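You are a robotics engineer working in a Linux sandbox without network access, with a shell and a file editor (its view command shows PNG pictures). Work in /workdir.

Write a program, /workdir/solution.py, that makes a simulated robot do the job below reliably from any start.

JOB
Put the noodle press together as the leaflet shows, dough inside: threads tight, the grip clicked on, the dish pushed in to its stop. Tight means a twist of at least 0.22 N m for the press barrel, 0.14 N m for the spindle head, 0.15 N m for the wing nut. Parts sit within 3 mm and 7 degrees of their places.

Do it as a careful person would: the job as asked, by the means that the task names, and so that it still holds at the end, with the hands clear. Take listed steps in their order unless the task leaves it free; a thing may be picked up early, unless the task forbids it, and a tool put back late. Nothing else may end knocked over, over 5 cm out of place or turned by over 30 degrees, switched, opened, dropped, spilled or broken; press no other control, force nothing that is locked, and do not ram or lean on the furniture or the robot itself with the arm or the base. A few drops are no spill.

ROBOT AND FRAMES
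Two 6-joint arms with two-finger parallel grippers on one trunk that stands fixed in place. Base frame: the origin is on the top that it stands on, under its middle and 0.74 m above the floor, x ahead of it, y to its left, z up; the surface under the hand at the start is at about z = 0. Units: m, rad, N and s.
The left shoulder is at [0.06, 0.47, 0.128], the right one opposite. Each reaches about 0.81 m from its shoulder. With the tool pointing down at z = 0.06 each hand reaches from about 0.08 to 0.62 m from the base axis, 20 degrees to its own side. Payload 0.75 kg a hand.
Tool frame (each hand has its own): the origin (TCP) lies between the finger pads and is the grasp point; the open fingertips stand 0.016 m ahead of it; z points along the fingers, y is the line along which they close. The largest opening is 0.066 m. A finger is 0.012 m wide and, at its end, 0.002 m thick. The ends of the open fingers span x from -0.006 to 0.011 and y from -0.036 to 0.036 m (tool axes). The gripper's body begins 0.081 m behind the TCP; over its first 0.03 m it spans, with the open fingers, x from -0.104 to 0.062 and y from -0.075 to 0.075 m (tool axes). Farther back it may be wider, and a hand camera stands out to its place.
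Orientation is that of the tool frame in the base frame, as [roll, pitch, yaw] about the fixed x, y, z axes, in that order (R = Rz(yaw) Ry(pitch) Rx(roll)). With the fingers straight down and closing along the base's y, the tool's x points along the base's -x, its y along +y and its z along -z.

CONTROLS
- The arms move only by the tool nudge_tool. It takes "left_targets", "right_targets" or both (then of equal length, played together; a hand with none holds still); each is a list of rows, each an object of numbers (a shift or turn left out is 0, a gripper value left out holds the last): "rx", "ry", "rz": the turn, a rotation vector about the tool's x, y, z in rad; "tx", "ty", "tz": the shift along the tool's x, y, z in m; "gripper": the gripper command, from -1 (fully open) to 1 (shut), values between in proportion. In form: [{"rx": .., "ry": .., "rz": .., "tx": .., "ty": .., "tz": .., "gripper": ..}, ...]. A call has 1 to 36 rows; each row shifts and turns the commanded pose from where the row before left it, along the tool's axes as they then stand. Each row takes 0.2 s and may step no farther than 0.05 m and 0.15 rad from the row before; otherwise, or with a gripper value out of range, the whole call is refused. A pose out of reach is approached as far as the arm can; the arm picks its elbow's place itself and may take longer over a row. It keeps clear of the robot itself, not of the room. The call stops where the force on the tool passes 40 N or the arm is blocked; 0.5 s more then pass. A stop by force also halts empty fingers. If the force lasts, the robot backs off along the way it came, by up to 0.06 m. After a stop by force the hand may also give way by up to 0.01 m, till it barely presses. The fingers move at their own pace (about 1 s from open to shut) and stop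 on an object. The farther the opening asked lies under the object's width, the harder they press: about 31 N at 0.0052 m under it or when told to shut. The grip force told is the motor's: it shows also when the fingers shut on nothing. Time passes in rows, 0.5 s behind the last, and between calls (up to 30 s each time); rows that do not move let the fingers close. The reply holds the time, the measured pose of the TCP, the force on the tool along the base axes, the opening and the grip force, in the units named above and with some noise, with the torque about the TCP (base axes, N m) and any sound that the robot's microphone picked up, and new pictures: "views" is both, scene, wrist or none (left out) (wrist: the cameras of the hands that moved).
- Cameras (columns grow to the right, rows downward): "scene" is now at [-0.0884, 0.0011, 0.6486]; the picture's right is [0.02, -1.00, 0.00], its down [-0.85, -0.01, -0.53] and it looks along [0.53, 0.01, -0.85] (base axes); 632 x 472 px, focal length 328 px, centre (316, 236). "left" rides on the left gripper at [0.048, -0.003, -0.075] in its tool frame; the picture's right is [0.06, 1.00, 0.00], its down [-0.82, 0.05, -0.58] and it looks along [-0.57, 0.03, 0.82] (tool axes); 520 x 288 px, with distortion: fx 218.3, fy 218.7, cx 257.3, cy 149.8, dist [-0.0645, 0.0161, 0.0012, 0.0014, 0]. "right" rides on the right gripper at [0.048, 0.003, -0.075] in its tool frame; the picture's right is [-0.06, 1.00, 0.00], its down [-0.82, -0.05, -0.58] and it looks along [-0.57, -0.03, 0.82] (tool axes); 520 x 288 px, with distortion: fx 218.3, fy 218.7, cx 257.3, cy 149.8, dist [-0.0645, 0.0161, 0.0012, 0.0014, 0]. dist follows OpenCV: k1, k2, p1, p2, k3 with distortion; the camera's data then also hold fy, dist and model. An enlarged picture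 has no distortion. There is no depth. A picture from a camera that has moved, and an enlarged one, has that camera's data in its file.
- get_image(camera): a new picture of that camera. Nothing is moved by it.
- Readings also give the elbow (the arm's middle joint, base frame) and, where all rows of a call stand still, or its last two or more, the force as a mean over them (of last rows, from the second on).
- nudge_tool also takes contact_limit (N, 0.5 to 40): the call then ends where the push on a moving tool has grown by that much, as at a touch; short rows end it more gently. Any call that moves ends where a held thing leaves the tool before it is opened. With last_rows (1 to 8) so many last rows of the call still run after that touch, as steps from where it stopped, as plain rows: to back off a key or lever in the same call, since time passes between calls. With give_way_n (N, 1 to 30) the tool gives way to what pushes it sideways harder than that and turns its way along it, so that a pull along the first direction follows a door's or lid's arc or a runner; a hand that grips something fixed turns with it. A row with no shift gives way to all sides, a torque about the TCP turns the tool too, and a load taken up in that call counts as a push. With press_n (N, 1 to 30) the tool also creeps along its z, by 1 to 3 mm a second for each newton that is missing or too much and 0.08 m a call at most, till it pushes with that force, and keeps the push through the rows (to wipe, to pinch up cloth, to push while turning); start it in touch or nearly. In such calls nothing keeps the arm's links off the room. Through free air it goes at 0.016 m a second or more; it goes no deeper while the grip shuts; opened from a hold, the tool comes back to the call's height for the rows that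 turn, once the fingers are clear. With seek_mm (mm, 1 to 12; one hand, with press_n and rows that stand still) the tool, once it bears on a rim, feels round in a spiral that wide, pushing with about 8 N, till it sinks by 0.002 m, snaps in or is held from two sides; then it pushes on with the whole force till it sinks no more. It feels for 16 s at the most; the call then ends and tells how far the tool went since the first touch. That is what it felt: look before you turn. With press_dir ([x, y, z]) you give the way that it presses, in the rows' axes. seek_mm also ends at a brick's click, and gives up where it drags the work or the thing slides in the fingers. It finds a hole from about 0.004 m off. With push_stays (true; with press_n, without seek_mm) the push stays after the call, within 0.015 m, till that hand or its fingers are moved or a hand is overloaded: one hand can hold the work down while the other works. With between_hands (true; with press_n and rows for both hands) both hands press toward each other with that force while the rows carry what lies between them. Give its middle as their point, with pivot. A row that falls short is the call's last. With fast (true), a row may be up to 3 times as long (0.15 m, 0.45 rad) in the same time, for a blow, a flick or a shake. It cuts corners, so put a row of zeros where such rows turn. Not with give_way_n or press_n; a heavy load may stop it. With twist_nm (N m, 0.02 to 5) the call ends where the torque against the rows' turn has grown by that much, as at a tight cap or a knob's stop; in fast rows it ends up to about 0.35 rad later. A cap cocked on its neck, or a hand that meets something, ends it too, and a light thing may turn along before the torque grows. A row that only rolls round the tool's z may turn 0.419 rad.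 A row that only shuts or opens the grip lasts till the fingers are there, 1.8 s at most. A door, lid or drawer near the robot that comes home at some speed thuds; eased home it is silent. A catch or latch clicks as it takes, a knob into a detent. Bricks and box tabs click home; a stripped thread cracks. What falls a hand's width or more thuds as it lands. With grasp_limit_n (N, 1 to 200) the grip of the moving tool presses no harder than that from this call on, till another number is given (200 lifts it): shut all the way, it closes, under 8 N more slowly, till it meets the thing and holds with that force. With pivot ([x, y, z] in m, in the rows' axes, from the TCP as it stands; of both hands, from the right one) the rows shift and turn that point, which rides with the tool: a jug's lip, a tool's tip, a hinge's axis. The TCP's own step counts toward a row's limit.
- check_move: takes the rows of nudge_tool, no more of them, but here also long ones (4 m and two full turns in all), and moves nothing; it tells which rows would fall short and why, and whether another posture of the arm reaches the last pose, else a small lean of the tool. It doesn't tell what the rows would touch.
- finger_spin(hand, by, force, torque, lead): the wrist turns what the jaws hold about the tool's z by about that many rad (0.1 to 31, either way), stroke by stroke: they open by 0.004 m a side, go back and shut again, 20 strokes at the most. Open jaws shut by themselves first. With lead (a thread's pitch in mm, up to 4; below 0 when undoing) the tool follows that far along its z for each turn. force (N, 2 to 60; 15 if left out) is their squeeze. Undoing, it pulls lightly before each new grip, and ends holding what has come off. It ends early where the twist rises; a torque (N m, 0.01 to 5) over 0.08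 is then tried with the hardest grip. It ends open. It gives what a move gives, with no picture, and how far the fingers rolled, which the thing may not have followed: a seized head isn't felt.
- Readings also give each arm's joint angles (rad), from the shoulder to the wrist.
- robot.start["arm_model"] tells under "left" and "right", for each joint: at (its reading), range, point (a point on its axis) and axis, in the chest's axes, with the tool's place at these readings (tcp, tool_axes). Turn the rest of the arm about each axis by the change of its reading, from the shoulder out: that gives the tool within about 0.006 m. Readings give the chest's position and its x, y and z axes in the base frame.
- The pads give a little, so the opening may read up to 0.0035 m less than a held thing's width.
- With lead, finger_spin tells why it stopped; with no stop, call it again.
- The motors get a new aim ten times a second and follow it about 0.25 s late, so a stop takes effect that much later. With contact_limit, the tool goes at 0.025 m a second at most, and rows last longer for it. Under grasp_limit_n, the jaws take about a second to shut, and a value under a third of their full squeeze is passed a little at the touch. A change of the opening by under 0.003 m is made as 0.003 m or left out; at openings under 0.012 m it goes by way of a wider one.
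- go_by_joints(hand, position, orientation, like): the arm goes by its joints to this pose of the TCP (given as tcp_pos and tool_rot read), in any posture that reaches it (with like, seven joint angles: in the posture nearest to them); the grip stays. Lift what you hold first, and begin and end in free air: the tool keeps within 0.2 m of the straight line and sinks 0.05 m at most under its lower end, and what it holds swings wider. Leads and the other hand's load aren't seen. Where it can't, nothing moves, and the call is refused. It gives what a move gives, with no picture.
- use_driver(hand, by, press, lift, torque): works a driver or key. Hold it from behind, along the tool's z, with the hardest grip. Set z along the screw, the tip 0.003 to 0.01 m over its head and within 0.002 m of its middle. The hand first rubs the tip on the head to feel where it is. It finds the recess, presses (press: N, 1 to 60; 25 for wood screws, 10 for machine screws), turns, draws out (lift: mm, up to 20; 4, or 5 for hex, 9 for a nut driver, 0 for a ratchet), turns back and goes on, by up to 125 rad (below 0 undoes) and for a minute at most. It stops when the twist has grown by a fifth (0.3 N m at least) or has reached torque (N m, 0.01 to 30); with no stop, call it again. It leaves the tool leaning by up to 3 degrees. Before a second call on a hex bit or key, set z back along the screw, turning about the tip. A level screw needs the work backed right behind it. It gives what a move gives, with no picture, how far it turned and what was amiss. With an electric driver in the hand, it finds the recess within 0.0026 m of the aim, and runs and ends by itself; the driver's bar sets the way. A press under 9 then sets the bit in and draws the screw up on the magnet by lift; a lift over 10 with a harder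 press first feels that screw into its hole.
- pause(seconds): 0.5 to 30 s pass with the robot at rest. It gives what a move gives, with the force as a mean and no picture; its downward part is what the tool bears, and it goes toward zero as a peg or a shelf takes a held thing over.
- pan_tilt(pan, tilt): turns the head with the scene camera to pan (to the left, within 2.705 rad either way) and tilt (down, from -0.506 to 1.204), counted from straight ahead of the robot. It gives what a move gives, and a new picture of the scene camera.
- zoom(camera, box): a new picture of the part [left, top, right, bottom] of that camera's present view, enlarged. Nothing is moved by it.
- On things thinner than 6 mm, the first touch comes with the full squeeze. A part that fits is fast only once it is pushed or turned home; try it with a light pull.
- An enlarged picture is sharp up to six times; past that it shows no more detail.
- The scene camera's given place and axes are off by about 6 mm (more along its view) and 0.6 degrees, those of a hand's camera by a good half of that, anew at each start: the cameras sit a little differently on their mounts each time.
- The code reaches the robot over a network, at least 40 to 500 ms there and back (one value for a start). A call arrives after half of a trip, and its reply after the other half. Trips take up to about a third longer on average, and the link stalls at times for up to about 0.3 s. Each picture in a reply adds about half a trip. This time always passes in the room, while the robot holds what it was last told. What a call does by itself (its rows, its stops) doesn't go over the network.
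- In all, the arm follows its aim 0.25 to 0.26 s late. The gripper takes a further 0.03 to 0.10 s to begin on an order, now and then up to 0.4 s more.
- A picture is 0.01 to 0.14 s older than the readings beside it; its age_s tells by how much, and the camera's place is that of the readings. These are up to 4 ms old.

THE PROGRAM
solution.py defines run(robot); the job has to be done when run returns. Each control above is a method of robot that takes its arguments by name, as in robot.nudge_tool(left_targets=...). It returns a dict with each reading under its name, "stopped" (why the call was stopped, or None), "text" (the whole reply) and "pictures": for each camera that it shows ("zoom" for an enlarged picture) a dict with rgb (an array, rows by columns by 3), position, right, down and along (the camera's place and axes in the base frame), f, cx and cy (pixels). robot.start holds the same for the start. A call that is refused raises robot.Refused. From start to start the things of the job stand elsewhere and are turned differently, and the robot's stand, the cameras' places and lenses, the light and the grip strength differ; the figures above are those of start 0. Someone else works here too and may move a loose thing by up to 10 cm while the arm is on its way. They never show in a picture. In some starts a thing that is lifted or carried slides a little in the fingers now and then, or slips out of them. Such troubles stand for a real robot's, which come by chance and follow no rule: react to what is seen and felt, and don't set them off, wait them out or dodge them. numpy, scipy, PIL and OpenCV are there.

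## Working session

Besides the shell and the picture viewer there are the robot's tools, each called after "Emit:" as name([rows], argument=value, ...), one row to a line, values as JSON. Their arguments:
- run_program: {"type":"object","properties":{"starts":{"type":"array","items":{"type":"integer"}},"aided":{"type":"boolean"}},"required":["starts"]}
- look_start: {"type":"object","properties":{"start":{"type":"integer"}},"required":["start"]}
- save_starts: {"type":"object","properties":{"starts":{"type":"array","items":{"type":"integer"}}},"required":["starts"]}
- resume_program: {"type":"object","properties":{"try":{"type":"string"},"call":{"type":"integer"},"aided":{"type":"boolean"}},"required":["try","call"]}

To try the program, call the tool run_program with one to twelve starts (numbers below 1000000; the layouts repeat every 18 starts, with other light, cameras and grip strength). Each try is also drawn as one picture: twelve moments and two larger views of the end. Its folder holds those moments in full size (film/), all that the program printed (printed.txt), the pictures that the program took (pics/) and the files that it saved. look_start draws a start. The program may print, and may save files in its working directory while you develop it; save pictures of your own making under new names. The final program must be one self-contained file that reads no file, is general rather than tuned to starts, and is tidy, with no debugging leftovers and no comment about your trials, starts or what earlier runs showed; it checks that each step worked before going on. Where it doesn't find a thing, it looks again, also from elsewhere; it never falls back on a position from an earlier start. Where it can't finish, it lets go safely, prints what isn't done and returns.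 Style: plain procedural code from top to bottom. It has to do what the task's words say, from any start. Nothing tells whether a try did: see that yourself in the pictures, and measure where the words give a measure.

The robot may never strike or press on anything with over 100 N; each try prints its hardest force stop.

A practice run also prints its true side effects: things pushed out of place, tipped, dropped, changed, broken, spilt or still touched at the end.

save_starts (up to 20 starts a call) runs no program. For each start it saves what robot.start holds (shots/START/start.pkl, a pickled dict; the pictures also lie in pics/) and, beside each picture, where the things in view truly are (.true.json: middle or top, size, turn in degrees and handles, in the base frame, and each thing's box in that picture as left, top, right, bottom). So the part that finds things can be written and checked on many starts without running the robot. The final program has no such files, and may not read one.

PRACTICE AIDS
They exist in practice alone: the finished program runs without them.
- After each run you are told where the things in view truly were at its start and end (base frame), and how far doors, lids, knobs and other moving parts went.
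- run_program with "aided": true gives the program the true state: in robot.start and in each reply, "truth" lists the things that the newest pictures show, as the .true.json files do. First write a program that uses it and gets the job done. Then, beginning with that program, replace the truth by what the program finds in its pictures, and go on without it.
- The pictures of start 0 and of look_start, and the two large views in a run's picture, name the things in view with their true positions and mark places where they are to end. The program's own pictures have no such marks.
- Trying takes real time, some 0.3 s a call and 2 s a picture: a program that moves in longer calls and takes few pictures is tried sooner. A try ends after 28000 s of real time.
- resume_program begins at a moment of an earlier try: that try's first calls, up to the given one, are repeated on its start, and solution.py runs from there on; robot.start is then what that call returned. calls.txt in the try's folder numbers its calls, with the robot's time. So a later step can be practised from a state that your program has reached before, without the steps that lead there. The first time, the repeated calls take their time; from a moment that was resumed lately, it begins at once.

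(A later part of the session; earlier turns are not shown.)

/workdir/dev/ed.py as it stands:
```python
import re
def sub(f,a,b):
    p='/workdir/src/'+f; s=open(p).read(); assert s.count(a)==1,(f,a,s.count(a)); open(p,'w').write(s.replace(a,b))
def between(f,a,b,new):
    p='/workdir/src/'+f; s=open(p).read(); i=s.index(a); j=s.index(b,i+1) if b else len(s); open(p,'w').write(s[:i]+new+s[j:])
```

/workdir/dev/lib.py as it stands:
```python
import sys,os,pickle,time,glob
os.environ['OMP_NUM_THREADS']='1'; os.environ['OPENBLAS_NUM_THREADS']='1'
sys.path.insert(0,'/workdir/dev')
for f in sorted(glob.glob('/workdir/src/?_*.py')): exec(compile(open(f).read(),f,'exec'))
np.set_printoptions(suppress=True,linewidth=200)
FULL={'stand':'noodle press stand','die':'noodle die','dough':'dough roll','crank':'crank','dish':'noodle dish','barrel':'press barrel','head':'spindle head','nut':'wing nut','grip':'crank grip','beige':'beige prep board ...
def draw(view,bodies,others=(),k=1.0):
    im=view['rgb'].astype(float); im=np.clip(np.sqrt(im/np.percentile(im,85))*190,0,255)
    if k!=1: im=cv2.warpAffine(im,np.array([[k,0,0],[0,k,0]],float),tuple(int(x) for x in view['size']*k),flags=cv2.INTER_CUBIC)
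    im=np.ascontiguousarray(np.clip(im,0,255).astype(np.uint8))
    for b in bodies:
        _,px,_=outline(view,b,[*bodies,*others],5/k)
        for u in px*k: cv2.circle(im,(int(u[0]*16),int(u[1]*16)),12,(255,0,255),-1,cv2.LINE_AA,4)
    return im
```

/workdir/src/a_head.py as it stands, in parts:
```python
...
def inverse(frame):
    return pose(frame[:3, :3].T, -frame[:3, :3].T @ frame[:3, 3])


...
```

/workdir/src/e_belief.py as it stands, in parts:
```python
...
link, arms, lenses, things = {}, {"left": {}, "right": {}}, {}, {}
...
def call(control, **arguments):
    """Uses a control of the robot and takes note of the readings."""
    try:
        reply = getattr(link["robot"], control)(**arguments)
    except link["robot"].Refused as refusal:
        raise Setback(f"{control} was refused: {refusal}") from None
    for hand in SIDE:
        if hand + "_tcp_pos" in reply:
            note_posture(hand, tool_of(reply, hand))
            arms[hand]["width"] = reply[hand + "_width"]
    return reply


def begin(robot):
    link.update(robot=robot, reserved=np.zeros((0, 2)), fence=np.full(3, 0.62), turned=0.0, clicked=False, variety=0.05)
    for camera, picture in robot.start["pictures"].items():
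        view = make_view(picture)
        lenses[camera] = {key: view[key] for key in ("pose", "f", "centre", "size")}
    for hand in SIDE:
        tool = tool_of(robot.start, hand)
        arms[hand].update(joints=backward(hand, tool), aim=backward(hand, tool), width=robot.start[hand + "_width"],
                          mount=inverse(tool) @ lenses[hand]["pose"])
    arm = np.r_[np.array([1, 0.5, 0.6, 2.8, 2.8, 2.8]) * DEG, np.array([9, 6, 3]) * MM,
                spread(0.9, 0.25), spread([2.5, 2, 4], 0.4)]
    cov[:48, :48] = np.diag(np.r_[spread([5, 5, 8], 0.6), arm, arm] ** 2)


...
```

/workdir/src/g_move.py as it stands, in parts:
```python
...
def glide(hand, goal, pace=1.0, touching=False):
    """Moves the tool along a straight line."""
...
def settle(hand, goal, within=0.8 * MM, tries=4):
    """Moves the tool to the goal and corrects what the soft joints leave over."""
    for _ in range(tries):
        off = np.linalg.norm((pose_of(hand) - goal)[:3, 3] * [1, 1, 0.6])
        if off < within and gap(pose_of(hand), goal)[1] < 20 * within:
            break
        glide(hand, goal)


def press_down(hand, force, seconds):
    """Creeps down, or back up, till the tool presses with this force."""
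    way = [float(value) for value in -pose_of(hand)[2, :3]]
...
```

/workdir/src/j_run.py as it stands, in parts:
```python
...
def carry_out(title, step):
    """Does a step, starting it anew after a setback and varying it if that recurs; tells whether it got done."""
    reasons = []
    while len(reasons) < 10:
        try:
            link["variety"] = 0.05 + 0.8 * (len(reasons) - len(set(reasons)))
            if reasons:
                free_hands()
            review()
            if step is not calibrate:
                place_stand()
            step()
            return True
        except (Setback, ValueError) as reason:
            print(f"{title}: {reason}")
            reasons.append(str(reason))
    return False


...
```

```bash
cd /workdir; sed -n 1,330p src/i_steps.py
```

```text
# ---------------------------------------------------------------- planning the way onto the press

# What each part goes on; then, in mm in that thing's frame, the x of its axis
# and the heights at which it enters, is let go, and sits in the end.
SEATS = {"die": ("stand", 0, 57, 55, 52.2), "barrel": ("stand", 0, 63, 52, 45), "dough": ("barrel", 0, 76, 53, 17),
         "head": ("barrel", 0, 76, 64.6, 58), "crank": ("head", 0, 83, 54.4, 54.4), "nut": ("head", 0, 83, 76.2, 69),
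         "grip": ("crank", 57.2, 35, 17.5, 15), "dish": ("stand", 24.2, 8.5, 8.5, 8.5)}
# The threads' pitch (mm), their length in turns and the twist that makes them tight (N m).
THREADS = {"barrel": (4, 2, 0.22), "head": (3, 2, 0.14), "nut": (1.25, 6, 0.15)}
WRIST_FRICTION = 0.15
# How far the fingers may lean from a part's axis as they put it on, in degrees.
SLANTS = {"die": 45, "barrel": 110, "dough": 45, "head": 110, "crank": 30, "nut": 110, "grip": 110, "dish": 30}
DISH_ENTRY = 106
DISH_BULK = bulk_of([SHAPES["dish"]["points"] / MM])
ALL_ROUND = np.arange(0, 360, 20) * DEG


def seat_of(name, height, yaw=0.0):
    """The part's pose upright on its axis at this height (mm), turned against what it goes on."""
    base, x, entry = SEATS[name][:3]
    place = carry(pose_of(base), [x * MM, 0, entry * MM]) + (height - entry) * MM * UP
    return shift(*place) @ about_z(yaw_of(pose_of(base)) + yaw)


def lane_at(x, height, yaw, dip=0.0):
    """The dish's pose on its way under the bridge, in mm along the stand and over its plate, nose down by dip."""
    return pose_of("stand") @ shift(x * MM, 0, (SEATS["dish"][2] + height) * MM) @ about_y(-dip * DEG) @ about_z(yaw)


def way_in(name, yaw):
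    """The part's poses over its entry, at its entry and where it is let go."""
    _, x, entry, release, _ = SEATS[name]
    if name == "dish":
        return [lane_at(DISH_ENTRY, 42, yaw), lane_at(DISH_ENTRY, 0, yaw), lane_at(x, 0, yaw)]
    return [seat_of(name, height, yaw) for height in (entry + 15, entry, release)]


def misfit_of(name):
    """How far a part is from its place: in mm to the side and upward, and in degrees of tilt."""
    base, x, _, _, height = SEATS[name]
    local = inverse(pose_of(base)) @ pose_of(name)
    side = np.hypot(local[0, 3] / MM - x, local[1, 3] / MM)
    return side, local[2, 3] / MM - height, angle_between(local[:3, 2], UP) / DEG


def best_yaw(name, hand, hold, yaws, leeway=0.0):
    """The cheapest of these turns of a part, held with the tool at this pose in its frame: (cost, yaw).

    Leeway is the share of the safety margins that may be used up.
    """
    ways = [(yaw, [frame @ hold for frame in way_in(name, yaw)]) for yaw in yaws]
    eases = [min(slack_of(joints_for(hand, tool)) for tool in tools) for _, tools in ways]
    best = (np.inf, None)
    for index in np.argsort(eases)[::-1]:
        yaw, tools = ways[index]
        cost = 3 * max(0, 0.4 - eases[index])
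        if eases[index] < 0.02 - 0.07 * leeway or cost >= best[0] - 0.05:
            break
        retreat = [tool for tool in way_to(tools[-1])[:2] if name == "dish" and joints_for(hand, tool) is not None]
        fingers, body = room_for(hand, name, tools + retreat, min(OPEN, (HOLDS[name][1] + 18) * MM))
        if name == "dish":
            around = obstacles(("stand", "beige", "blue", *SEATS))
            body = min(body, room(way_in(name, yaw)[1], DISH_BULK, around) - 6 * MM)
        cost += max(0, 1 - fingers / (6 * MM)) + np.interp(body / MM, [0, 12, 25], [3, 0.5, 0])
        cost += RANDOM.uniform(0, link["variety"] / 2)
        if fingers > -3 * MM * leeway and body > 6 * MM * (1 - leeway) and cost < best[0]:
            best = (cost, yaw)
    return best


def readiness(name, yaws):
    """The hands that can put the part on, and a function that lists their grasps for it at a given pose."""
    costs, tilts = {}, TILTS[np.abs(TILTS) < (SLANTS[name] + 1) * DEG]
    leeway = min(link["variety"] / 3, 0.7)

    def grasps_for(hand, frame):
        grasps = []
        for grasp in grasps_of(name, frame, tilts):
            key = (hand, grasp["tilt"] if name in ROUND else grasp["pose"].tobytes())
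            if key not in costs:
                costs[key] = best_yaw(name, hand, grasp["pose"], yaws, leeway)[0] + 0.7 * abs(grasp["tilt"])
            grasps.append({**grasp, "cost": costs[key]})
        return [grasp for grasp in grasps if np.isfinite(grasp["cost"])]

    def ready(frame):
        options = [option for hand in hands for option in picks(name, frame, grasps_for(hand, frame), [hand], 8)]
        return sorted(options, key=lambda option: option["cost"])

    hands = [hand for hand in SIDE if grasps_for(hand, np.eye(4))]
    if not hands:
        raise Setback(f"no arm can put the {name} on")
    return hands, ready


def dish_cost(hand):
    """How hard it is for this hand to slide the dish in."""
    grasps = grasps_of("dish", np.eye(4), np.array([0, 15, -15, 30, -30]) * DEG)
    return min(best_yaw("dish", hand, grasp["pose"], [0])[0] + abs(grasp["tilt"])
               for grasp in grasps if grasp["pose"][0, 3] > 0)


def thumb_pose():
    """The hand that presses the grip home, the pose with its shut fingertips over the grip, and its ease."""
    top, tips = seat_of("grip", SEATS["grip"][3] + 44), DOWN @ shift(x=-2.6 * MM, z=-16 * MM)
    options = [(hand, top @ about_z(yaw) @ about_y(lean) @ tips, lean)
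               for hand in SIDE for yaw in ALL_ROUND for lean in (0, 10 * DEG)]
    options = [(hand, tool, min(slack_of(joints_for(hand, tool)), 0.35) - lean) for hand, tool, lean in options]
    options.sort(key=lambda option: RANDOM.uniform(0, link["variety"] / 10) - option[2])
    for hand, tool, ease in options:
        if ease > -0.25 and room_for(hand, "grip", [tool], 0)[1] > 8 * MM:
            return hand, tool, ease
    return *options[0][:2], -1.0


def crank_yaws():
    """The crank's ways onto its square that leave the most room for the grip and the dish."""
    def later_cost():
        grasps = [grasp_at(HOLDS["grip"][0], 0, tilt * DEG) for tilt in (0, 55, -55)]
        grip = min(best_yaw("grip", hand, grasp, ALL_ROUND)[0] + (hand != nearest_hand("grip"))
                   for hand in SIDE for grasp in grasps)
        dish = supposing({"grip": seat_of("grip", SEATS["grip"][4])},
                         lambda: min(dish_cost(hand) + (hand != nearest_hand("dish")) for hand in SIDE))
        return min(grip, 9) + min(dish, 9) - 5 * thumb_pose()[2]

    yaws = np.arange(4) * np.pi / 2
    costs = np.array([supposing({"crank": seat_of("crank", SEATS["crank"][4], yaw)}, later_cost) for yaw in yaws])
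    return yaws[costs <= costs.min() + 0.4]


def nearest_hand(name):
    return "left" if pose_of(name)[1, 3] > 0 else "right"


# ---------------------------------------------------------------- bringing the stand within reach

PLATE = np.array([(x, y, 0) for x in np.linspace(-55.8, 100.4, 9) for y in np.linspace(-65.6, 65.6, 7)]) * MM
# The highest that the tool comes over the ring with each part (m).
TOOL_HEIGHTS = {"die": 0.09, "barrel": 0.135, "dough": 0.177, "head": 0.16, "crank": 0.205, "nut": 0.225, "grip": 0.21}


def swept(goal):
    """Points on the table that the stand passes over on its way to the goal."""
    frames = [pose_of("stand"), *line_between(pose_of("stand"), goal)[::-3]]
    return np.vstack([carry(frame, PLATE) for frame in frames])


def board_gap(points):
    """The distance from the points to the nearest board; below zero where they overlap."""
    return min([(np.abs(carry(inverse(pose_of(name)), points)[:, :2]) - SHAPES[name]["points"][:, :2].max(0))
                .max(1).min() for name in ("beige", "blue") if name in things], default=1.0)


def loose_parts():
    return [name for name in SEATS if things[name]["on"] is None]


def in_the_way(goal):
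    """The parts on the stand's way, or too near the goal to be taken once the press stands there."""
    lane, names = swept(goal)[:, None, :2], []
    for name in loose_parts():
        points = points_of(name)[::7, :2]
        distances = np.linalg.norm(lane - points, axis=2).min(1)
        if (np.linalg.norm(points - goal[:2, 3], axis=1).min() < (0.115 if name in ("crank", "dish", "nut") else 0.08)
                or distances.min() < min(0.025, distances[:len(PLATE)].min() - 2 * MM)):
            names.append(name)
    return names


def reach_costs(name, goal):
    """For each hand, how hard the part is to put on with the stand at the goal, passing it over included."""
    costs, upright_reach = {}, np.sqrt(0.57 ** 2 - (TOOL_HEIGHTS[name] + HAND - shoulder("left")[2]) ** 2)
    for hand in SIDE:
        beyond = max(0, np.linalg.norm((goal[:3, 3] - shoulder(hand))[:2]) - upright_reach)
        passing = np.linalg.norm((pose_of(name)[:3, 3] - shoulder(hand))[:2]) > 0.55 and hand != nearest_hand(name)
        costs[hand] = 3 * beyond + passing if beyond < HAND * np.sin(min(SLANTS[name], 50) * DEG) else np.inf
    return costs


def pull_for(goal):
    """A grasp on the stand that reaches to the goal, with the fingers closing along the way; or None."""
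    frame, riders = pose_of("stand"), dict.fromkeys(set(SEATS) - set(loose_parts()))
    hold, tilts = ("collar", [45, 50, -45, -50]) if "barrel" in riders else ("stand", [0, 15, -15, 22, -22])
    way, grasps = unit((goal - frame)[:3, 3]), grasps_of(hold, frame, np.array(tilts) * DEG)
    grasps = [{**grasp, "cost": 1 - abs((frame @ grasp["pose"])[:3, 1] @ way) + abs(grasp["tilt"])} for grasp in grasps
              if abs((frame @ grasp["pose"])[:3, 1] @ way) > 0.6]
    for grasp in picks("stand", frame, grasps, SIDE):
        hand, tools = grasp["hand"], [step @ grasp["pose"] for step in line_between(frame, goal)[::-4]]
        if (min(ease_of(hand, way_to(tool)) for tool in tools) > 0
                and supposing(riders, room_for, hand, "stand", tools, OPEN)[1] > 0.01):
            return grasp
    return None


def best_stand_pose():
    """Where the stand serves best, counting the arms' reach and the parts that have to be moved or passed over."""
    frame, options = pose_of("stand"), []
    least_gap = min(board_gap(carry(frame, PLATE)), 15 * MM)
    places = [(x, y) for x in np.arange(0.2, 0.43, 0.015) for y in np.arange(-0.2, 0.2, 0.0125)]
    for x, y in [frame[:2, 3]] + [place for place in places if np.linalg.norm(place - frame[:2, 3]) > 0.02]:
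        ease = max(slack_of(joints_for(hand, pose(DOWN, [x, y, TOOL_HEIGHTS["nut"]]))) for hand in SIDE)
        if ease < 0.08:
            continue
        cost = 6 * max(0, 0.3 - ease) + sum(min(reach_costs(name, shift(x, y)).values())
                                            for name in loose_parts() if name in TOOL_HEIGHTS)
        for turned in (0, 20 * DEG, -20 * DEG):
            goal = shift(x, y, frame[2, 3]) @ about_z(yaw_of(frame) + turned)
            far, squeeze = gap(frame, goal)[0], least_gap - board_gap(swept(goal))
            if squeeze < 25 * MM and (not turned or far > 0.08):
                options.append((cost + 70 * max(0, squeeze) + 0.7 * (far > MM) + 2 * far + abs(turned), goal))
    best = (np.inf, None)
    for cost, goal in sorted(options, key=lambda option: option[0]):
        if cost >= best[0] - 0.6:
            break
        cost += 0.7 * len(in_the_way(goal))
        if cost < best[0] - 0.6:
            built = {**dict.fromkeys(SEATS), "stand": goal,
                     "barrel": goal @ shift(z=0.045), "head": goal @ shift(z=0.103)}
            cost += min(supposing(built, dish_cost, hand) + 1.5 * (hand != nearest_hand("dish")) for hand in SIDE)
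            if cost < best[0] and (gap(frame, goal)[0] < MM or pull_for(goal)):
                best = (cost, goal)
    if best[1] is None:
        raise Setback("there is no good place for the stand")
    return best[1]


def clear_away(name, goal):
    """Moves a part out of the stand's way, to where the hand that will put it on can take it."""
    costs = reach_costs(name, goal) if name in TOOL_HEIGHTS else {nearest_hand(name): 0}
    hands, tilts = [min(costs, key=costs.get)], TILTS[np.abs(TILTS) < (SLANTS[name] + 1) * DEG]
    move_on(name, hands, lambda frame: picks(name, frame, grasps_of(name, frame, tilts), hands, 1))


def drag_stand(goal):
    """Slides the stand over the table, aiming beyond the goal by as much as the arm gives."""
    grasp = pull_for(goal)
    if grasp is None:
        raise Setback("no arm can pull the stand")
    take("stand", grasp)
    aim = tool_for("stand", shift(z=3 * MM) @ goal)
    for _ in range(4):
        glide(grasp["hand"], aim, touching=True)
        left = (goal - pose_of("stand"))[:2, 3]
        if np.linalg.norm(left) < 4 * MM:
            break
        aim = shift(*0.75 * left.clip(-0.04, 0.04)) @ aim
    let_go("stand", None, 1, 1)
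    believe("stand", resting("stand", pose_of("stand")), None, [3, 3, 0.3], [0.1, 0.1, 3])
    if not spot("stand", grasp["hand"], [3, 3, 0], [0, 0, 2]):
        link["missed"] = "stand"
        raise Setback("the stand did not follow the hand")


def place_stand():
    """Brings the stand to where the arms can work on it, unless it still stands where it was brought."""
    for _ in range(4):
        if "placed" in link and gap(link["placed"], pose_of("stand"))[0] < 0.012:
            return
        goal = best_stand_pose()
        zone = np.vstack([circle(radius, 0) for radius in (50, 90)]) * MM + goal[:3, 3]
        link["reserved"] = np.vstack([zone, swept(goal)])[:, :2]
        for _ in range(10):
            for name in in_the_way(goal)[:1]:
                clear_away(name, goal)
        if gap(goal, pose_of("stand"))[0] > 2 * MM:
            drag_stand(goal)
            review()
        link["placed"] = goal
    raise Setback("the stand does not get to its place")


# ---------------------------------------------------------------- putting parts on

def bring(name, yaws):
    """Holds a part over its entry, first turning it over or passing it on where needed; returns its turn."""
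    hands, ready = readiness(name, yaws)
    for _ in range(6):
        options = ready(pose_of(name))
        if not options:
            move_on(name, hands, ready)
            continue
        take(name, options[0])
        lift(name)
        yaw = best_yaw(name, carrier_of(name), inverse(things[name]["local"]), yaws, 1.0)[1]
        if yaw is not None:
            travel(carrier_of(name), tool_for(name, way_in(name, yaw)[0]))
            check_hold(name)
            return yaw
        set_down(name, place_as_held(name, options[0], hands, ready))
    raise Setback(f"the {name} does not get within reach")


def line_up(name, place):
    """Holds the part at the pose that the function gives, and looks at it and the press."""
    hand, base = carrier_of(name), SEATS[name][0]
    press = {"stand"} | {other for other in things if things[other]["on"] in things}
    settle(hand, tool_for(name, place()), MM, 3)
    seen = look(hand, np.vstack([points_of(name, 0.015), place()[:3, 3] - 0.025 * UP]))
    if name not in seen:
        check_hold(name)
    if base == "crank" and base not in seen:
        spot(base, hand, 0.5, 2)
    if not press & seen.keys() and not press & look("scene", points_of("stand", 0.05)).keys() and name != "dish":
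        link["missed"] = "stand"
        raise Setback("the stand is not where it was")


def lower(name, yaws):
    """Brings the part and lowers it along its axis till it bears on the press.

    Where it catches, the next tries are turned a little and lie nearer or farther along the camera's line of sight.
    """
    yaw, (_, _, entry, release, seat) = bring(name, yaws), SEATS[name]
    hand, lowest = carrier_of(name), release - (0 if name in ("die", "dough") else 4)
    sight = unit((pose_of(name) - camera_of(hand)[0])[:3, 3] * [1, 1, 0])

    def place(height):
        return shift(*1.7 * MM * offset * sight) @ seat_of(name, height, yaw + 3 * DEG * offset)

    for attempt, offset in enumerate((0, 0, 1, -1, 2, -2)):
        line_up(name, lambda: place(entry + 8))
        if attempt:
            doubt(name, 0.7, 0.5)
            look("scene", points_of(name, 0.04))
        line_up(name, lambda: place(entry + 4))
        settle(hand, tool_for(name, place(entry + 3)))
        for height in np.linspace(entry + 3, lowest, int((entry + 3 - lowest) / 6) + 2)[1:]:
            glide(hand, tool_for(name, place(height)), touching=True)
        check_hold(name)
```

```bash
cd /workdir; sed -n 330,640p src/i_steps.py; cat dev/dry.py
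```

```text
        check_hold(name)
        if seat + misfit_of(name)[1] < release + 4:
            return
    raise Setback(f"the {name} does not go in")


def release_on(name):
    """Lets the part go on the press and looks how it sits."""
    hand, (base, _, _, release, seat) = carrier_of(name), SEATS[name]
    let_go(name, base, 1, 1, 0.035)
    yaw = yaw_of(pose_of(name)) - yaw_of(pose_of(base))
    believe(name, seat_of(name, seat if name == "die" else release, yaw), base, [0.7, 0.7, 1], 1.5)
    return spot(name, hand, [0.7, 0.7, 1], 1)


def require(name, good):
    """Has the part looked at again unless it sits well."""
    if not good:
        link["missed"] = name
        raise Setback(f"the {name} does not seem to sit in its place")


def seated(name, highest=3.0, steepest=6.5):
    """Whether the part sits in its place, at most so many mm high and so many degrees askew."""
    side, up, tilt = misfit_of(name)
    return side < 2.8 and -3.5 < up < highest and tilt < steepest


def mounted(name):
    """Whether the part sits as it should before it is fastened; the crank droops till then."""
    return seated(name, 6, 9) if name == "crank" else seated(name, 3 if name in ("die", "dish") else 11)


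def put_on(name, yaws=ALL_ROUND):
    """Sets a part on the press, unless it is there already."""
    if things[name]["on"] is None and not mounted(name):
        lower(name, yaws)
        require(name, release_on(name) and mounted(name))
    reattach(name, SEATS[name][0], 0.7, 1)


def dough_is_inside():
    """Whether the far edge of the dough's top shows through the barrel's mouth, at its proper depth."""
    before = things.get("dough")
    believe("dough", seat_of("dough", SEATS["dough"][4]), "barrel", 0.5, 0.5)
    look("scene", points_of("barrel", 0.02))
    view, frame = snapshot("scene", points_of("barrel")), pose_of("barrel")
    pixels = project(view, carry(frame, circle(19.5, 54) * MM))
    mouth = carry(frame, [0, 0, 75 * MM])
    shown = np.linalg.norm(on_plane(view, pixels, mouth[2]) - mouth, axis=1) < 20 * MM
    normals = unit(np.roll(pixels, 1, 0) - np.roll(pixels, -1, 0))[:, ::-1] * [1, -1]
    offsets, strengths = edges_across(view, pixels[shown], normals[shown], 6)
    if (strengths * np.exp(-0.5 * (offsets / 3) ** 2)).max(1).mean() > 0.2:
        return True
    del things["dough"]
    if before:
        things["dough"] = before
        doubt("dough", [1, 1, 5], 4)
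    return False


def put_dough():
    """Lowers the dough into the barrel with a light grip, and lets it slide down."""
    if pose_of("dough")[2, 3] > 0.045 and dough_is_inside():
        return
    lower("dough", ALL_ROUND)
    hand = carrier_of("dough")
    let_go("dough", None, [1, 1, 5], 4, 0.035)
    park(hand)
    if not dough_is_inside() and (spot("dough", "scene", [0.5, 0.5, 3], 2) or locate(survey(), "dough")):
        raise Setback("the dough is not down in the barrel")
    believe("dough", seat_of("dough", SEATS["dough"][4]), "barrel", 0.5, 0.5)


def find_square(hand):
    """Turns the head's frame to the square on its spindle, as the hand's camera shows it from two sides."""
    scores, angles = 0, np.arange(90) * DEG
    for side in (0, -0.4 * np.sign(roll_of(hand))):
        glide(hand, pose_of(hand) @ about_z(side))
        if not spot("head", hand, 0.2, 0.2):
            raise Setback("the head is not where it was")
        view = snapshot(hand, carry(pose_of("head"), [[0, 0, 0.045], [0, 0, 0.08]]))
        stud = {"model": {**SHAPES["head"], "hulls": SHAPES["head"]["hulls"][-1:]}, "pose": pose_of("head")}
        outlines = [outline(view, {"model": SQUARE, "pose": stud["pose"] @ about_z(angle)}, [stud], 3.0)[1:]
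                    for angle in angles]
        edges = [edges_across(view, pixels, normals, 4) for pixels, normals in outlines]
        scores += np.array([(np.sqrt(strengths) * np.exp(-0.5 * (offsets / 1.8) ** 2)).max(1).mean()
                            for offsets, strengths in edges])
    believe("head", pose_of("head") @ about_z(angles[np.argmax(scores)]), "barrel", 0.3, 0.3)


def put_crank():
    """Looks how the spindle's square is turned, and sets the crank on it."""
    if pose_of("crank")[2, 3] < 0.1:
        grasp = turning_grasp("head", SIDE, 0.0)
        set_jaws(grasp["hand"], OPEN)
        travel(grasp["hand"], way_to(grasp["tool"])[0])
        find_square(grasp["hand"])
    put_on("crank", crank_yaws())


def press_grip():
    """Presses on the grip's top with the shut fingertips, harder and harder till it snaps home."""
    hand, tool, _ = thumb_pose()
    set_jaws(hand, 0)
    travel(hand, tool)
    if not spot("grip", hand, 0.3, 0.3):
        link["missed"] = "grip"
        raise Setback("the grip is not where it was")
    over = carry(pose_of("grip"), [0, 0, 38 * MM]) - carry(tool, [2.6 * MM, 0, 16 * MM])
    settle(hand, shift(*over) @ tool, MM)
    replies = (press_down(hand, force, 2) for force in (4, 12, 16, 20, 24, 27, 30))
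    link["clicked"] = any(sound in reply["text"] for reply in replies for sound in ("snap", "click"))
    press_down(hand, 1, 4)
    withdraw(hand, 0.03 * UP)
    park(hand)


def put_grip():
    """Sets the grip on the crank's pin and clicks it home."""
    put_on("grip")
    if not link["clicked"]:
        press_grip()
    require("grip", spot("grip", "scene", [0.5, 0.5, 2], 1) and seated("grip"))
    if not link["clicked"]:
        raise Setback("the grip did not click")


def dish_way_left():
    """How far the dish is from its stop, in mm."""
    return (inverse(pose_of("stand")) @ pose_of("dish"))[0, 3] / MM - SEATS["dish"][1]


def dish_is_home():
    return seated("dish") and misfit_of("dish")[0] < 2.3 and dish_way_left() < 1.5


def dish_in_lane():
    side, up, _ = misfit_of("dish")
    lengthwise = abs(pose_of("dish")[:3, 0] @ pose_of("stand")[:3, 0]) > 0.9
    return side < DISH_ENTRY - SEATS["dish"][1] and abs(up) < 4 and lengthwise


def slide_dish(yaw):
    """Slides the held dish to just before the stop; where it catches, it is drawn back and held more nose down."""
    hand = carrier_of("dish")
    for dip in (0, 3, 6):
        for left in np.arange(7, dish_way_left() - 4, 12)[::-1]:
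            glide(hand, tool_for("dish", lane_at(SEATS["dish"][1] + left, 1.5 + dip / 2, yaw, dip)), touching=True)
            if dish_way_left() > left + 6:
                break
        else:
            return
        glide(hand, tool_for("dish", lane_at(DISH_ENTRY + 4, 4, yaw)))
        check_hold("dish")
        look("scene", points_of("stand", 0.05))
    raise Setback("the dish catches on the bridge")


def put_dish():
    """Holds the dish by its rim and slides it under the bridge, aiming a little beyond the stop."""
    if dish_is_home():
        return
    if dish_in_lane():
        options = picks("dish", pose_of("dish"), grasps_of("dish", pose_of("dish"), TILTS[np.abs(TILTS) < 0.6]), SIDE)
        if not options:
            raise Setback("no arm can get at the dish")
        take("dish", options[0])
        yaw = np.pi * (pose_of("dish")[:3, 0] @ pose_of("stand")[:3, 0] < 0)
    else:
        yaw = bring("dish", [0, np.pi])
        for height in (10, 3):
            line_up("dish", lambda: lane_at(DISH_ENTRY, height, yaw))
    hand, stop = carrier_of("dish"), SEATS["dish"][1]
    slide_dish(yaw)
    line_up("dish", lambda: lane_at(stop + 7, 1.5, yaw))
    height = np.clip(misfit_of("dish")[1], 1, 4.5) - 0.5
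    settle(hand, tool_for("dish", lane_at(stop + 3, height + 0.5, yaw)), MM, 5)
    glide(hand, tool_for("dish", lane_at(stop - 3, height, yaw)), touching=True)
    settle(hand, tool_for("dish", lane_at(stop + np.clip(dish_way_left(), -1.5, 0) - 0.3, height, yaw)), MM, 6)
    let_go("dish", "stand", 1, 1, 0.035)
    local = things["dish"]["local"]
    believe("dish", lane_at(local[0, 3] / MM, 0, 0) @ shift(y=local[1, 3]) @ about_z(yaw_of(local)), "stand", 0.2, 0.2)
    seen = spot("dish", hand, [1.5, 1.5, 0], [0, 0, 2])
    park(hand)
    require("dish", max(seen, spot("dish", "scene", [0.7, 0.7, 0], [0, 0, 1])) and dish_is_home())


# ---------------------------------------------------------------- screwing

def roll_of(hand, joints=None):
    """The wrist's roll; it grows as the tool turns a thread tight."""
    return -SIDE[hand] * (arms[hand]["joints"] if joints is None else joints)[5]


def roll(hand, angle, step, sink=0.0, **options):
    """Turns the tool about its axis while it sinks along it; returns the reply and the angle that it turned."""
    arm, count, before = arms[hand], int(abs(angle) / step - 0.01) + 1, roll_of(hand)
    reply = call("nudge_tool", **{hand + "_targets": [{"rz": angle / count, "tz": sink / count}] * count}, **options)
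    aim = backward(hand, forward(hand, arm["aim"]) @ about_z(angle) @ shift(z=sink))
    arm["aim"] = arm["joints"] if reply["stopped"] or aim is None else aim
    return reply, roll_of(hand) - before


def twist_in(reply, hand):
    """The twist with which the wrist turns a thread, less its own friction."""
    return reply[hand + "_wrist_torque"][2] - WRIST_FRICTION


def on_axis(name):
    """The part's pose at its present height and turn, but upright on its axis."""
    base, _, _, release, seat = SEATS[name]
    height = np.clip(seat + misfit_of(name)[1], seat, release + 1.5 * (name in THREADS))
    return seat_of(name, height, yaw_of(pose_of(name)) - yaw_of(pose_of(base)))


def turning_grasp(name, hands, wanted=-2.7):
    """A grasp along the part's axis, with the wrist's roll near the wanted one; on the nut just behind its wings."""
    point, width, force = HOLDS["hub" if name == "nut" else name]
    azimuths = np.array([-18, -9, 0, 162, 171, 180]) * DEG if name == "nut" else np.arange(0, 6.28, 0.1)
    options = []
    for hand in hands:
        for azimuth in azimuths:
            tool = on_axis(name) @ grasp_at(point, azimuth) @ shift(x=PINCH[0])
            ease = ease_of(hand, way_to(tool))
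            if ease > -0.05:
                options.append({"hand": hand, "tool": tool, "pose": inverse(pose_of(name)) @ tool, "force": force,
                                "cost": abs(roll_of(hand, joints_for(hand, tool)) - wanted) - 3 * min(ease, 0.25),
                                "width": width * MM, "open": min(OPEN, (HOLDS[name][1] + 16) * MM)})
    if not options:
        raise Setback(f"no arm can turn the {name}")
    return min(options, key=lambda option: option["cost"])


def find_wings(camera):
    """Turns the nut's frame to its wings as the camera shows them."""
    view = snapshot(camera, points_of("nut", 0.02))
    wander, fingers = np.diag(spread(1.5, [0.5, 0.5, 4]) ** 2), fingers_of(camera) if camera in SIDE else []
    bodies = [{**body_of("nut"), "pose": on_axis("nut") @ about_z(yaw)} for yaw in np.arange(-90, 90, 10) * DEG]
    best = max(bodies, key=lambda body: guesses(view, [body], wander, fingers, 560)[0][0])
    believe("nut", best["pose"], "head", [0.7, 0.7, 1.5], [1, 1, 5])


def tighten(hand, twist):
    """Turns on in small steps till the wrist bears this twist or turns freely; tells whether it came to the twist."""
    felt = []
    while len(felt) < 110 and roll_of(hand) < 2.95 and (len(felt) < 12 or max(felt[-8:]) > 0.05):
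        felt.append(twist_in(roll(hand, 0.008, 1)[0], hand))
        if felt[-1] > twist:
            return True
    return False


def stroke(name, hand):
    """Turns the held part on as far as the wrist goes, slowly near the thread's end; tells whether it met a stop."""
    pitch, turns, _ = THREADS[name]
    while roll_of(hand) < 2.6:
        free = 2 * np.pi * turns - 0.9 - link["turned"]
        angle = min(2.75 - roll_of(hand), free if free > 0.2 else 1, 5)
        reply, done = roll(hand, angle, 0.15 if free > 0.2 else 0.03, angle * pitch * MM / (2 * np.pi), twist_nm=0.15)
        link["turned"] += done
        if reply["stopped"] or twist_in(reply, hand) > 0.12:
            return True
        if done < angle / 2:
            raise Setback(f"the {hand} wrist does not turn")
    return False


def screw(name):
    """Turns the part down its thread stroke by stroke, and tightens it."""
    _, turns, tight = THREADS[name]
    grasp, margin = turning_grasp(name, SIDE), 2.0
    hand, base = grasp["hand"], SEATS[name][0]
    approach(name, grasp)
    for _ in range(2 * turns + 8):
        grasp = turning_grasp(name, [hand])
        back = roll_of(hand, joints_for(hand, grasp["tool"])) - roll_of(hand)
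        if abs(back) > 0.3:
            roll(hand, back, 0.35)
        settle(hand, grasp["tool"], MM, 3)
        pinch(name, grasp, 0, grasp["force"])
        if link["turned"] < 3:
            glide(hand, shift(z=-3 * MM) @ pose_of(hand), touching=True)
        stopped = stroke(name, hand)
        cocked = stopped and link["turned"] < np.pi * turns and misfit_of(name)[1] > 3
        if cocked:
            link["turned"] = max(0, link["turned"] + roll(hand, max(-2.0, -2.8 - roll_of(hand)), 0.1)[1])
        firm = stopped and not cocked and tighten(hand, margin * tight)
        believe(name, on_axis(name), base, [0.5, 0.5, 1.5], [1, 1, 3])
        set_jaws(hand, grasp["open"])
        if name == "nut" and (stopped or link["turned"] > 2 * np.pi * (turns - 0.5)):
            find_wings(hand)
        if not spot(name, hand, [0.3, 0.3, 1], [0.5, 0.5, 2]):
            link["missed"] = name
            raise Setback(f"the {name} is not to be seen on its thread")
        if firm and seated(name):
            withdraw(hand, 0.03 * UP)
            return
        if stopped:
            margin = max(margin - 0.2, 1.5)
    raise Setback(f"the {name} does not get tight")


def screw_on(name):
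    """Puts a part on its thread and screws it tight; the nut then draws the drooping crank level."""
    put_on(name)
    screw(name)
    link["turned"] = 0.0
    if name == "nut":
        believe("crank", on_axis("crank"), "head", 0.5, [1, 1, 4])
# dry run of the planner with perfect execution
exec(open('/workdir/dev/world.py').read())
import traceback
V=len(sys.argv)>2 and sys.argv[2]=='v'
out=[]
def drive(hand,postures,pace=1.0,touching=False,**o):
    arms[hand]['joints']=arms[hand]['aim']=postures[-1]
def dough_is_inside(): return True
def press_down(*a): return {'text':'snap'}
def set_jaws(hand,width,force=200): arms[hand]['width']=width
_pinch=pinch
def pinch(name,grasp,width,force):
    arms[grasp['hand']]['width']=arms[grasp['hand']]['held']=grasp['width']; believe(name,pose_of(name),grasp['hand'],1,1)
def look(*a): return dict.fromkeys(things,1)
def review():
    for h in SIDE: park(h)
def find_square(hand): believe('head',pose_of('head')@about_z(RANDOM.uniform(0,1.57)),'barrel',.3,.3)
def call(c,**k): return {'text':'click','stopped':None}
def screw(name):
    g=turning_grasp(name,SIDE); out.append('[%s %.2f]'%(g['hand'][0].upper(),ease_of(g['hand'],way_to(g['tool'])))); approach(name,g); believe(name,seat_of(name,SEATS[name][4]),SEATS[name][0],1,1)
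def release_on(name):
    let_go(name,SEATS[name][0],1,1,0.035); F=pose_of(name); y=yaw_of(F)-yaw_of(pose_of(SEATS[name][0]))
    believe(name,seat_of(name,SEATS[name][4 if name not in (*THREADS,'grip') else 3],y),SEATS[name][0],1,1); return True
def log(*a): pass
_take=take
def take(name,g):
    out.append('%s:%s%+.0f(%.1f)'%(name,g['hand'][0].upper(),g['tilt']/DEG,g['cost'])); _take(name,g)
_sd=set_down
def set_down(name,F):
    out.append('>(%.0f,%.0f%s)'%(*F[:2,3]/0.01,'' if F[2,2]>0.9 else ' LYING')); _sd(name,F)
_sh=shove
def shove(name):
    global glide
    g0=glide; seen=[]
    def glide(hand,goal,*a,**k): seen.append((pose_of(hand),goal,k)); g0(hand,goal,*a,**k)
    try: _sh(name)
    finally: glide=g0
    link.pop('missed',None)
    for a,b,k in seen:
        if k.get('touching'):
            d=(b-a)[:3,3]; d=d-0.01*unit(d); believe(name,resting(name,shift(*d)@pose_of(name)),None,1,1); out.append('SHOVE(%.0f,%.0f)'%tuple(d[:2]/MM))
_ds=drag_stand
def drag_stand(goal):
    y=yaw_of(pose_of('stand')); sq=board_gap(swept(goal)); _ds(goal); out.append('>(%.0f,%.0f %+.0f gap%.0f)'%(*goal[:2,3]/MM,wrap(yaw_of(goal)-y)/DEG,sq/MM)); ims.append(topmap(330,link['reserved']))
ims=[]; labels=[]
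for s in eval(sys.argv[1]):
    world(s); out.clear(); t=time.process_time(); n0=len(ims); slow=[]
    for h in SIDE: arms[h]['joints']=joints_for(h,pose(DOWN,[0.25,0.5*SIDE[h],0.28]))
    for title,step in STEPS.items():
        t1=time.process_time()
        try: review(); step is calibrate or place_stand(); step()
        except Setback as e: out.append('!!! %s: %s'%(title,e)); break
        if time.process_time()-t1>6: slow.append('%s %.0fs'%(title,time.process_time()-t1))
    if len(ims)==n0: ims.append(topmap(330))
    labels+=[str(s)]*(len(ims)-n0)
    print(s,' '.join(out).replace(' >','>'),'| %.0fs'%(time.process_time()-t),slow,flush=True)
grid(ims,'/tmp/dry%s.png'%eval(sys.argv[1])[0],3,1,labels=labels)
```

```bash
cd /workdir; cp -r src old/src9; cat > /tmp/e1.py <<'EOF'
exec(open('/workdir/dev/ed.py').read())
sub('e_belief.py','''            arms[hand]["width"] = reply[hand + "_width"]
    return reply''','''            arms[hand].update(width=reply[hand + "_width"], borne=reply[hand + "_ft_force"][2])
    return reply''')
sub('e_belief.py','''                          mount=inverse(tool) @ lenses[hand]["pose"])''','''                          borne=0.0, mount=inverse(tool) @ lenses[hand]["pose"])''')
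sub('g_move.py','''    """Moves the tool to the goal and corrects what the soft joints leave over."""''','''    """Moves the tool to the goal and corrects what the soft joints leave over, unless it bears on something."""''')
sub('g_move.py','''            break
        glide(hand, goal)
''','''            break
        glide(hand, goal)
        if arms[hand]["borne"] > 14:
            break
''')
sub('j_run.py','''            reasons.append(str(reason))''','''            reasons.append("".join(filter(str.isalpha, str(reason))))''')
EOF
python /tmp/e1.py; cat dev/world.py; grep -n "ft_force" runs/047_start58/calls.txt | head -3; head -5 runs/047_start58/calls.txt | cut -c1-300; cat dev/full.py | head -80
```

```text
exec(open('/workdir/dev/replay.py').read())
from util import *
poses=pickle.load(open('/workdir/data/poses.pkl','rb')); cams=pickle.load(open('/workdir/data/cams.pkl','rb'))
class Fake:
    def __init__(s,d): s.d=d; s.start={**d['r'],'pictures':{'scene':d['scene'],'left':d['left2'],'right':d['right2']}}; s.n=0
    def zoom(s,camera,box):
        f=s.d['scene']; b=np.array(box,float); s.n+=1
        if b[2]-b[0]>450: return {'pictures':{'zoom':f}}
        c=((b[:2]+b[2:])/2-[f['cx'],f['cy']])/f['f']
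        L=list(s.d['zoom'].values()) if b[2]-b[0]<170 else []
        off=lambda p:np.abs(c*p['f']+[p['cx'],p['cy']]-[316,236]).max()
        L=[p for p in L if off(p)<130] or s.d['over']
        return {'pictures':{'zoom':min(L,key=off)}}
def world(s):
    f=f'/workdir/data/world{s}.pkl'
    things.clear(); link.clear(); errors[:]=0; cov[:]=0
    if not os.path.exists(f):
        H.f=open('/dev/null','w'); begin(Fake(load(s))); V=survey()
        for n in SHAPES:
            ok=find(V,n)
            if not ok: print(s,n,'not found')
        pickle.dump((errors,cov,{k:v for k,v in link.items() if k!='robot'},arms,lenses,things),open(f,'wb')); H.f=sys.stdout
    errors[:],cov[:],l,a,le,th=pickle.load(open(f,'rb')); link.update(l,reserved=np.zeros((0,2)),turned=0.0,clicked=False,variety=0.05); link['fence']=np.maximum((GRID[link['table']>0]@OUTWARD[:2]).max(0)+0.04,0.62); arms.update(a); lenses.update(le); things.update(th)
COL={'stand':(0,120,130),'beige':(225,200,150),'blue':(150,180,240),'dish':(120,120,120),'head':(200,140,0),'barrel':(60,60,60),'dough':(255,255,255),'die':(240,200,0),'crank':(0,200,160),'grip':(200,80,40),'nut':(255,0,255),'leaflet':(90,90,90)}
def topmap(k=420,extra=None):
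    im=np.full((int(0.7*k),int(1.2*k),3),(190,220,190),np.uint8)
    px=lambda p:np.c_[(0.6-np.atleast_2d(p)[:,1])*k,(0.68-np.atleast_2d(p)[:,0])*k].round().astype(np.int32)
    if extra is not None and len(extra):
        for u in px(extra): cv2.circle(im,tuple(map(int,u)),1,(255,150,150),-1)
    for u in px(link['cloth']): cv2.circle(im,tuple(map(int,u)),2,(220,90,90),-1)
    for n in ['beige','blue']+[n for n in things if n not in('beige','blue')]:
        for i,h in enumerate(SHAPES[n]['hulls']):
            c=cv2.convexHull(px(carry(pose_of(n),h['points']))); cv2.fillConvexPoly(im,c,COL[n]); cv2.polylines(im,[c],True,(0,0,0))
    cv2.circle(im,tuple(map(int,px([0,0])[0])),int(0.048*k),(0,0,0),-1)
    for h in SIDE: cv2.circle(im,tuple(map(int,px(shoulder(h))[0])),int((0.54 if h=='left' else 0.515)*k),(255,0,0),1)
    return im
1 1.3 s pan_tilt
2 6.7 s nudge_tool
3 8.7 s nudge_tool
4 8.8 s zoom
5 8.9 s zoom
import traceback,builtins,sys
H.auto=True; H.setbacks=0; H.most=9; H.resume=None; H.stop=None
class Enough(Exception): pass
def print(*a,**k):
    if 'file' in k: return builtins.print(*a,**k)
    log('PRINT',*a); sys.exc_info()[0] is ValueError and log(traceback.format_exc()); builtins.print(H.n,'t%.0f'%H.t,*a); H.setbacks+=1
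    if H.setbacks>H.most: raise Enough()
_carry_out=carry_out
def carry_out(title,*a):
    log('STEP',title)
    if title==H.stop: raise Enough()
    return _carry_out(title,*a)
def _traced(fn):
    def g(*a,**k):
        log('  DO',fn.__name__,*[x if isinstance(x,str) else '%s%+.0f c%.1f'%(x['hand'][0].upper(),x.get('tilt',0)/DEG,x['cost']) if isinstance(x,dict) else fp(x) if getattr(x,'shape',0)==(4,4) else '' for x in a])
        return fn(*a,**k)
    g.__name__=fn.__name__; return g
for _n in ('take','set_down','drag_stand','screw','release_on','put_away','search','locate','lower','shove','review_mounted'): globals()[_n]=_traced(globals()[_n])
_require=require
def require(name,good,*a):
    log('  MISFIT',name,f1(misfit_of(name)),good); return _require(name,good,*a)
_run=run
def run(robot):
    t0=time.process_time()
    try:
        if H.resume:
            restore(robot,*H.resume[:2]); link.setdefault('reserved',np.zeros((0,2)))
            if callable(H.resume[2]): return H.resume[2]()
            left=list(STEPS); left=left[left.index(H.resume[2]):]
            while left and carry_out(left[0],STEPS[left[0]]): left.pop(0)
            free_hands()
            for h in SIDE: park(h)
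        else: _run(robot)
    except Enough: pass
    except Exception:
        log(traceback.format_exc()); builtins.print(traceback.format_exc()[-700:])
    finally:
        state(); log('END cpu %.0f'%(time.process_time()-t0))
_tighten=tighten
def tighten(hand,twist):
    r=_tighten(hand,twist); log('  TIGHT',hand,'%.2f'%twist,r,'felt %.2f'%twist_in(H.r,hand),'turned %.2f'%link['turned']); return r
_stroke=stroke
def stroke(name,hand):
    r=_stroke(name,hand); log('  stroke',name,'%.2f'%link['turned'],r,f1(misfit_of(name))); return r
_dii=dough_is_inside
def dough_is_inside():
    r=_dii(); log('  DOUGH inside',r); return r
```

```bash
cd /workdir; cat dev/h.py | head -70; ls runs/048_start58 | head; grep -m5 -n "zoom" runs/048_start58/log.txt | cut -c1-200
```

```text
# dev harness: logging, overlays, checkpoints
exec(open('/workdir/dev/lib.py').read())
from PIL import Image
class H: n=0; t=0; f=None; truth={}; r=None; pics=True; auto=False
def log(*a):
    if H.f is None: H.f=open('log.txt','a')
    print('%d t%.0f'%(H.n,H.t),*a,file=H.f,flush=True)
def f1(v,k=1): return '['+' '.join('%.1f'%(x/k) for x in v)+']'
def fp(T): return f1(T[:3,3],MM)+' z'+f1(T[:2,2],DEG)+'%s yaw%.0f'%('v' if T[2,2]<0 else '^',yaw_of(T)/DEG)
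_call=call
def call(control,**k):
    if H.auto and H.n: save()
    r=_call(control,**k); H.n+=1; H.t=r.get('t',H.t)
    for t in r.get('truth',[]) or []: H.truth[t['name']]=t
    if 'left_tcp_pos' in r:
        H.r=r; hs=[h for h in SIDE if h+'_targets' in k or k.get('hand')==h]
        o={a:b for a,b in k.items() if 'targets' not in a and a!='hand'}
        for h in hs:
            log(' ',h[0].upper(),control[:5],len(k.get(h+'_targets',[])),o or '',fp(pose_of(h)),'F',f1(r[h+'_ft_force']),'Mz%.2f'%r[h+'_wrist_torque'][2],'w%.1f/%.0f'%(r[h+'_width']/MM,r[h+'_finger_force']),r['stopped'] or '')
        x=[l for l in r['text'].split('\n') if l and not l.startswith(('stops so far','t:','left_','right_','left joints','right joints','chest','head pan','truth'))]
        if x and control!='pan_tilt': log('    >',' | '.join(x)[:420])
    return r
_observe=observe
def observe(view,bodies):
    e0=errors.copy(); b0=[middle_of(b) for b in bodies]; c0=camera_of(view['camera'])[0]
    r=_observe(view,bodies); c1=camera_of(view['camera'])[0]
    if bodies:
        mv={b['name']:np.linalg.norm(carry(inverse(c1),middle_of(body_of(b['name'])))-carry(inverse(c0),m))/MM for b,m in zip(bodies,b0) if b['name'] in things}
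        log('    see',view['camera'],' '.join('%s %.2f/%.1f'%(n,s,mv.get(n,0)) for n,s in r.items()) or 'NONE','cam %.1f/%.2f'%(gap(c0,c1)[0]/MM,gap(c0,c1)[1]/DEG))
    H.view=view
    return r
def overlay(view,tag=''):
    if H.pics:
        view['pose']=camera_of(view['camera'])[0]
        Image.fromarray(draw(view,occluders(view),k=1.0 if view['camera']=='scene' else 1.25)).save('v%04d%s.jpg'%(H.n,tag),quality=88)
_look=look
def look(*a,**k):
    r=_look(*a,**k); overlay(H.view); return r
def save():
    if 'table' in link and (not os.path.exists('link.pkl') or H.n%25==0): pickle.dump({k:v for k,v in link.items() if k!='robot'},open('link.pkl','wb'))
    os.makedirs('ck',exist_ok=True); pickle.dump((H.n,errors,cov,arms,lenses,things,globals().get('done')),open('ck/%d.pkl'%H.n,'wb'))
def checkpoint(tag=''): log('CHECKPOINT',tag); save()
def restore(robot,run,n):
    d='/workdir/runs/'+run
    if os.path.exists(d+'/ck%d.pkl'%n): H.n,errors[:],cov[:],l,a,le,th,dn=pickle.load(open(d+'/ck%d.pkl'%n,'rb'))
    else: H.n,errors[:],cov[:],a,le,th,dn=pickle.load(open(d+'/ck/%d.pkl'%n,'rb')); l=pickle.load(open(d+'/link.pkl','rb'))
    link.update(l,robot=robot); link.setdefault('fence',np.full(3,0.63)); arms.update(a); lenses.update(le); things.update(th)
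    if dn is not None: done[:]=dn
def azim(name,yaw): return yaw*DEG-yaw_of(pose_of(name))
def rel(a,b): log('rel',a,'in',b,fp(inverse(pose_of(b))@pose_of(a)))
def state():
    for n in things: log('   ',n,things[n]['on'] or '',fp(pose_of(n)))
    for h in SIDE: log('   ',h,f1(errors[SLOTS[h]][:6],DEG),f1(errors[SLOTS[h]][6:9],MM),f1(errors[SLOTS[h]][15:18],MM),f1(errors[SLOTS[h]][18:21],DEG))
calls.txt
ck
film
film.png
link.pkl
log.txt
pics
printed.txt
solution.py
v0021.jpg
```

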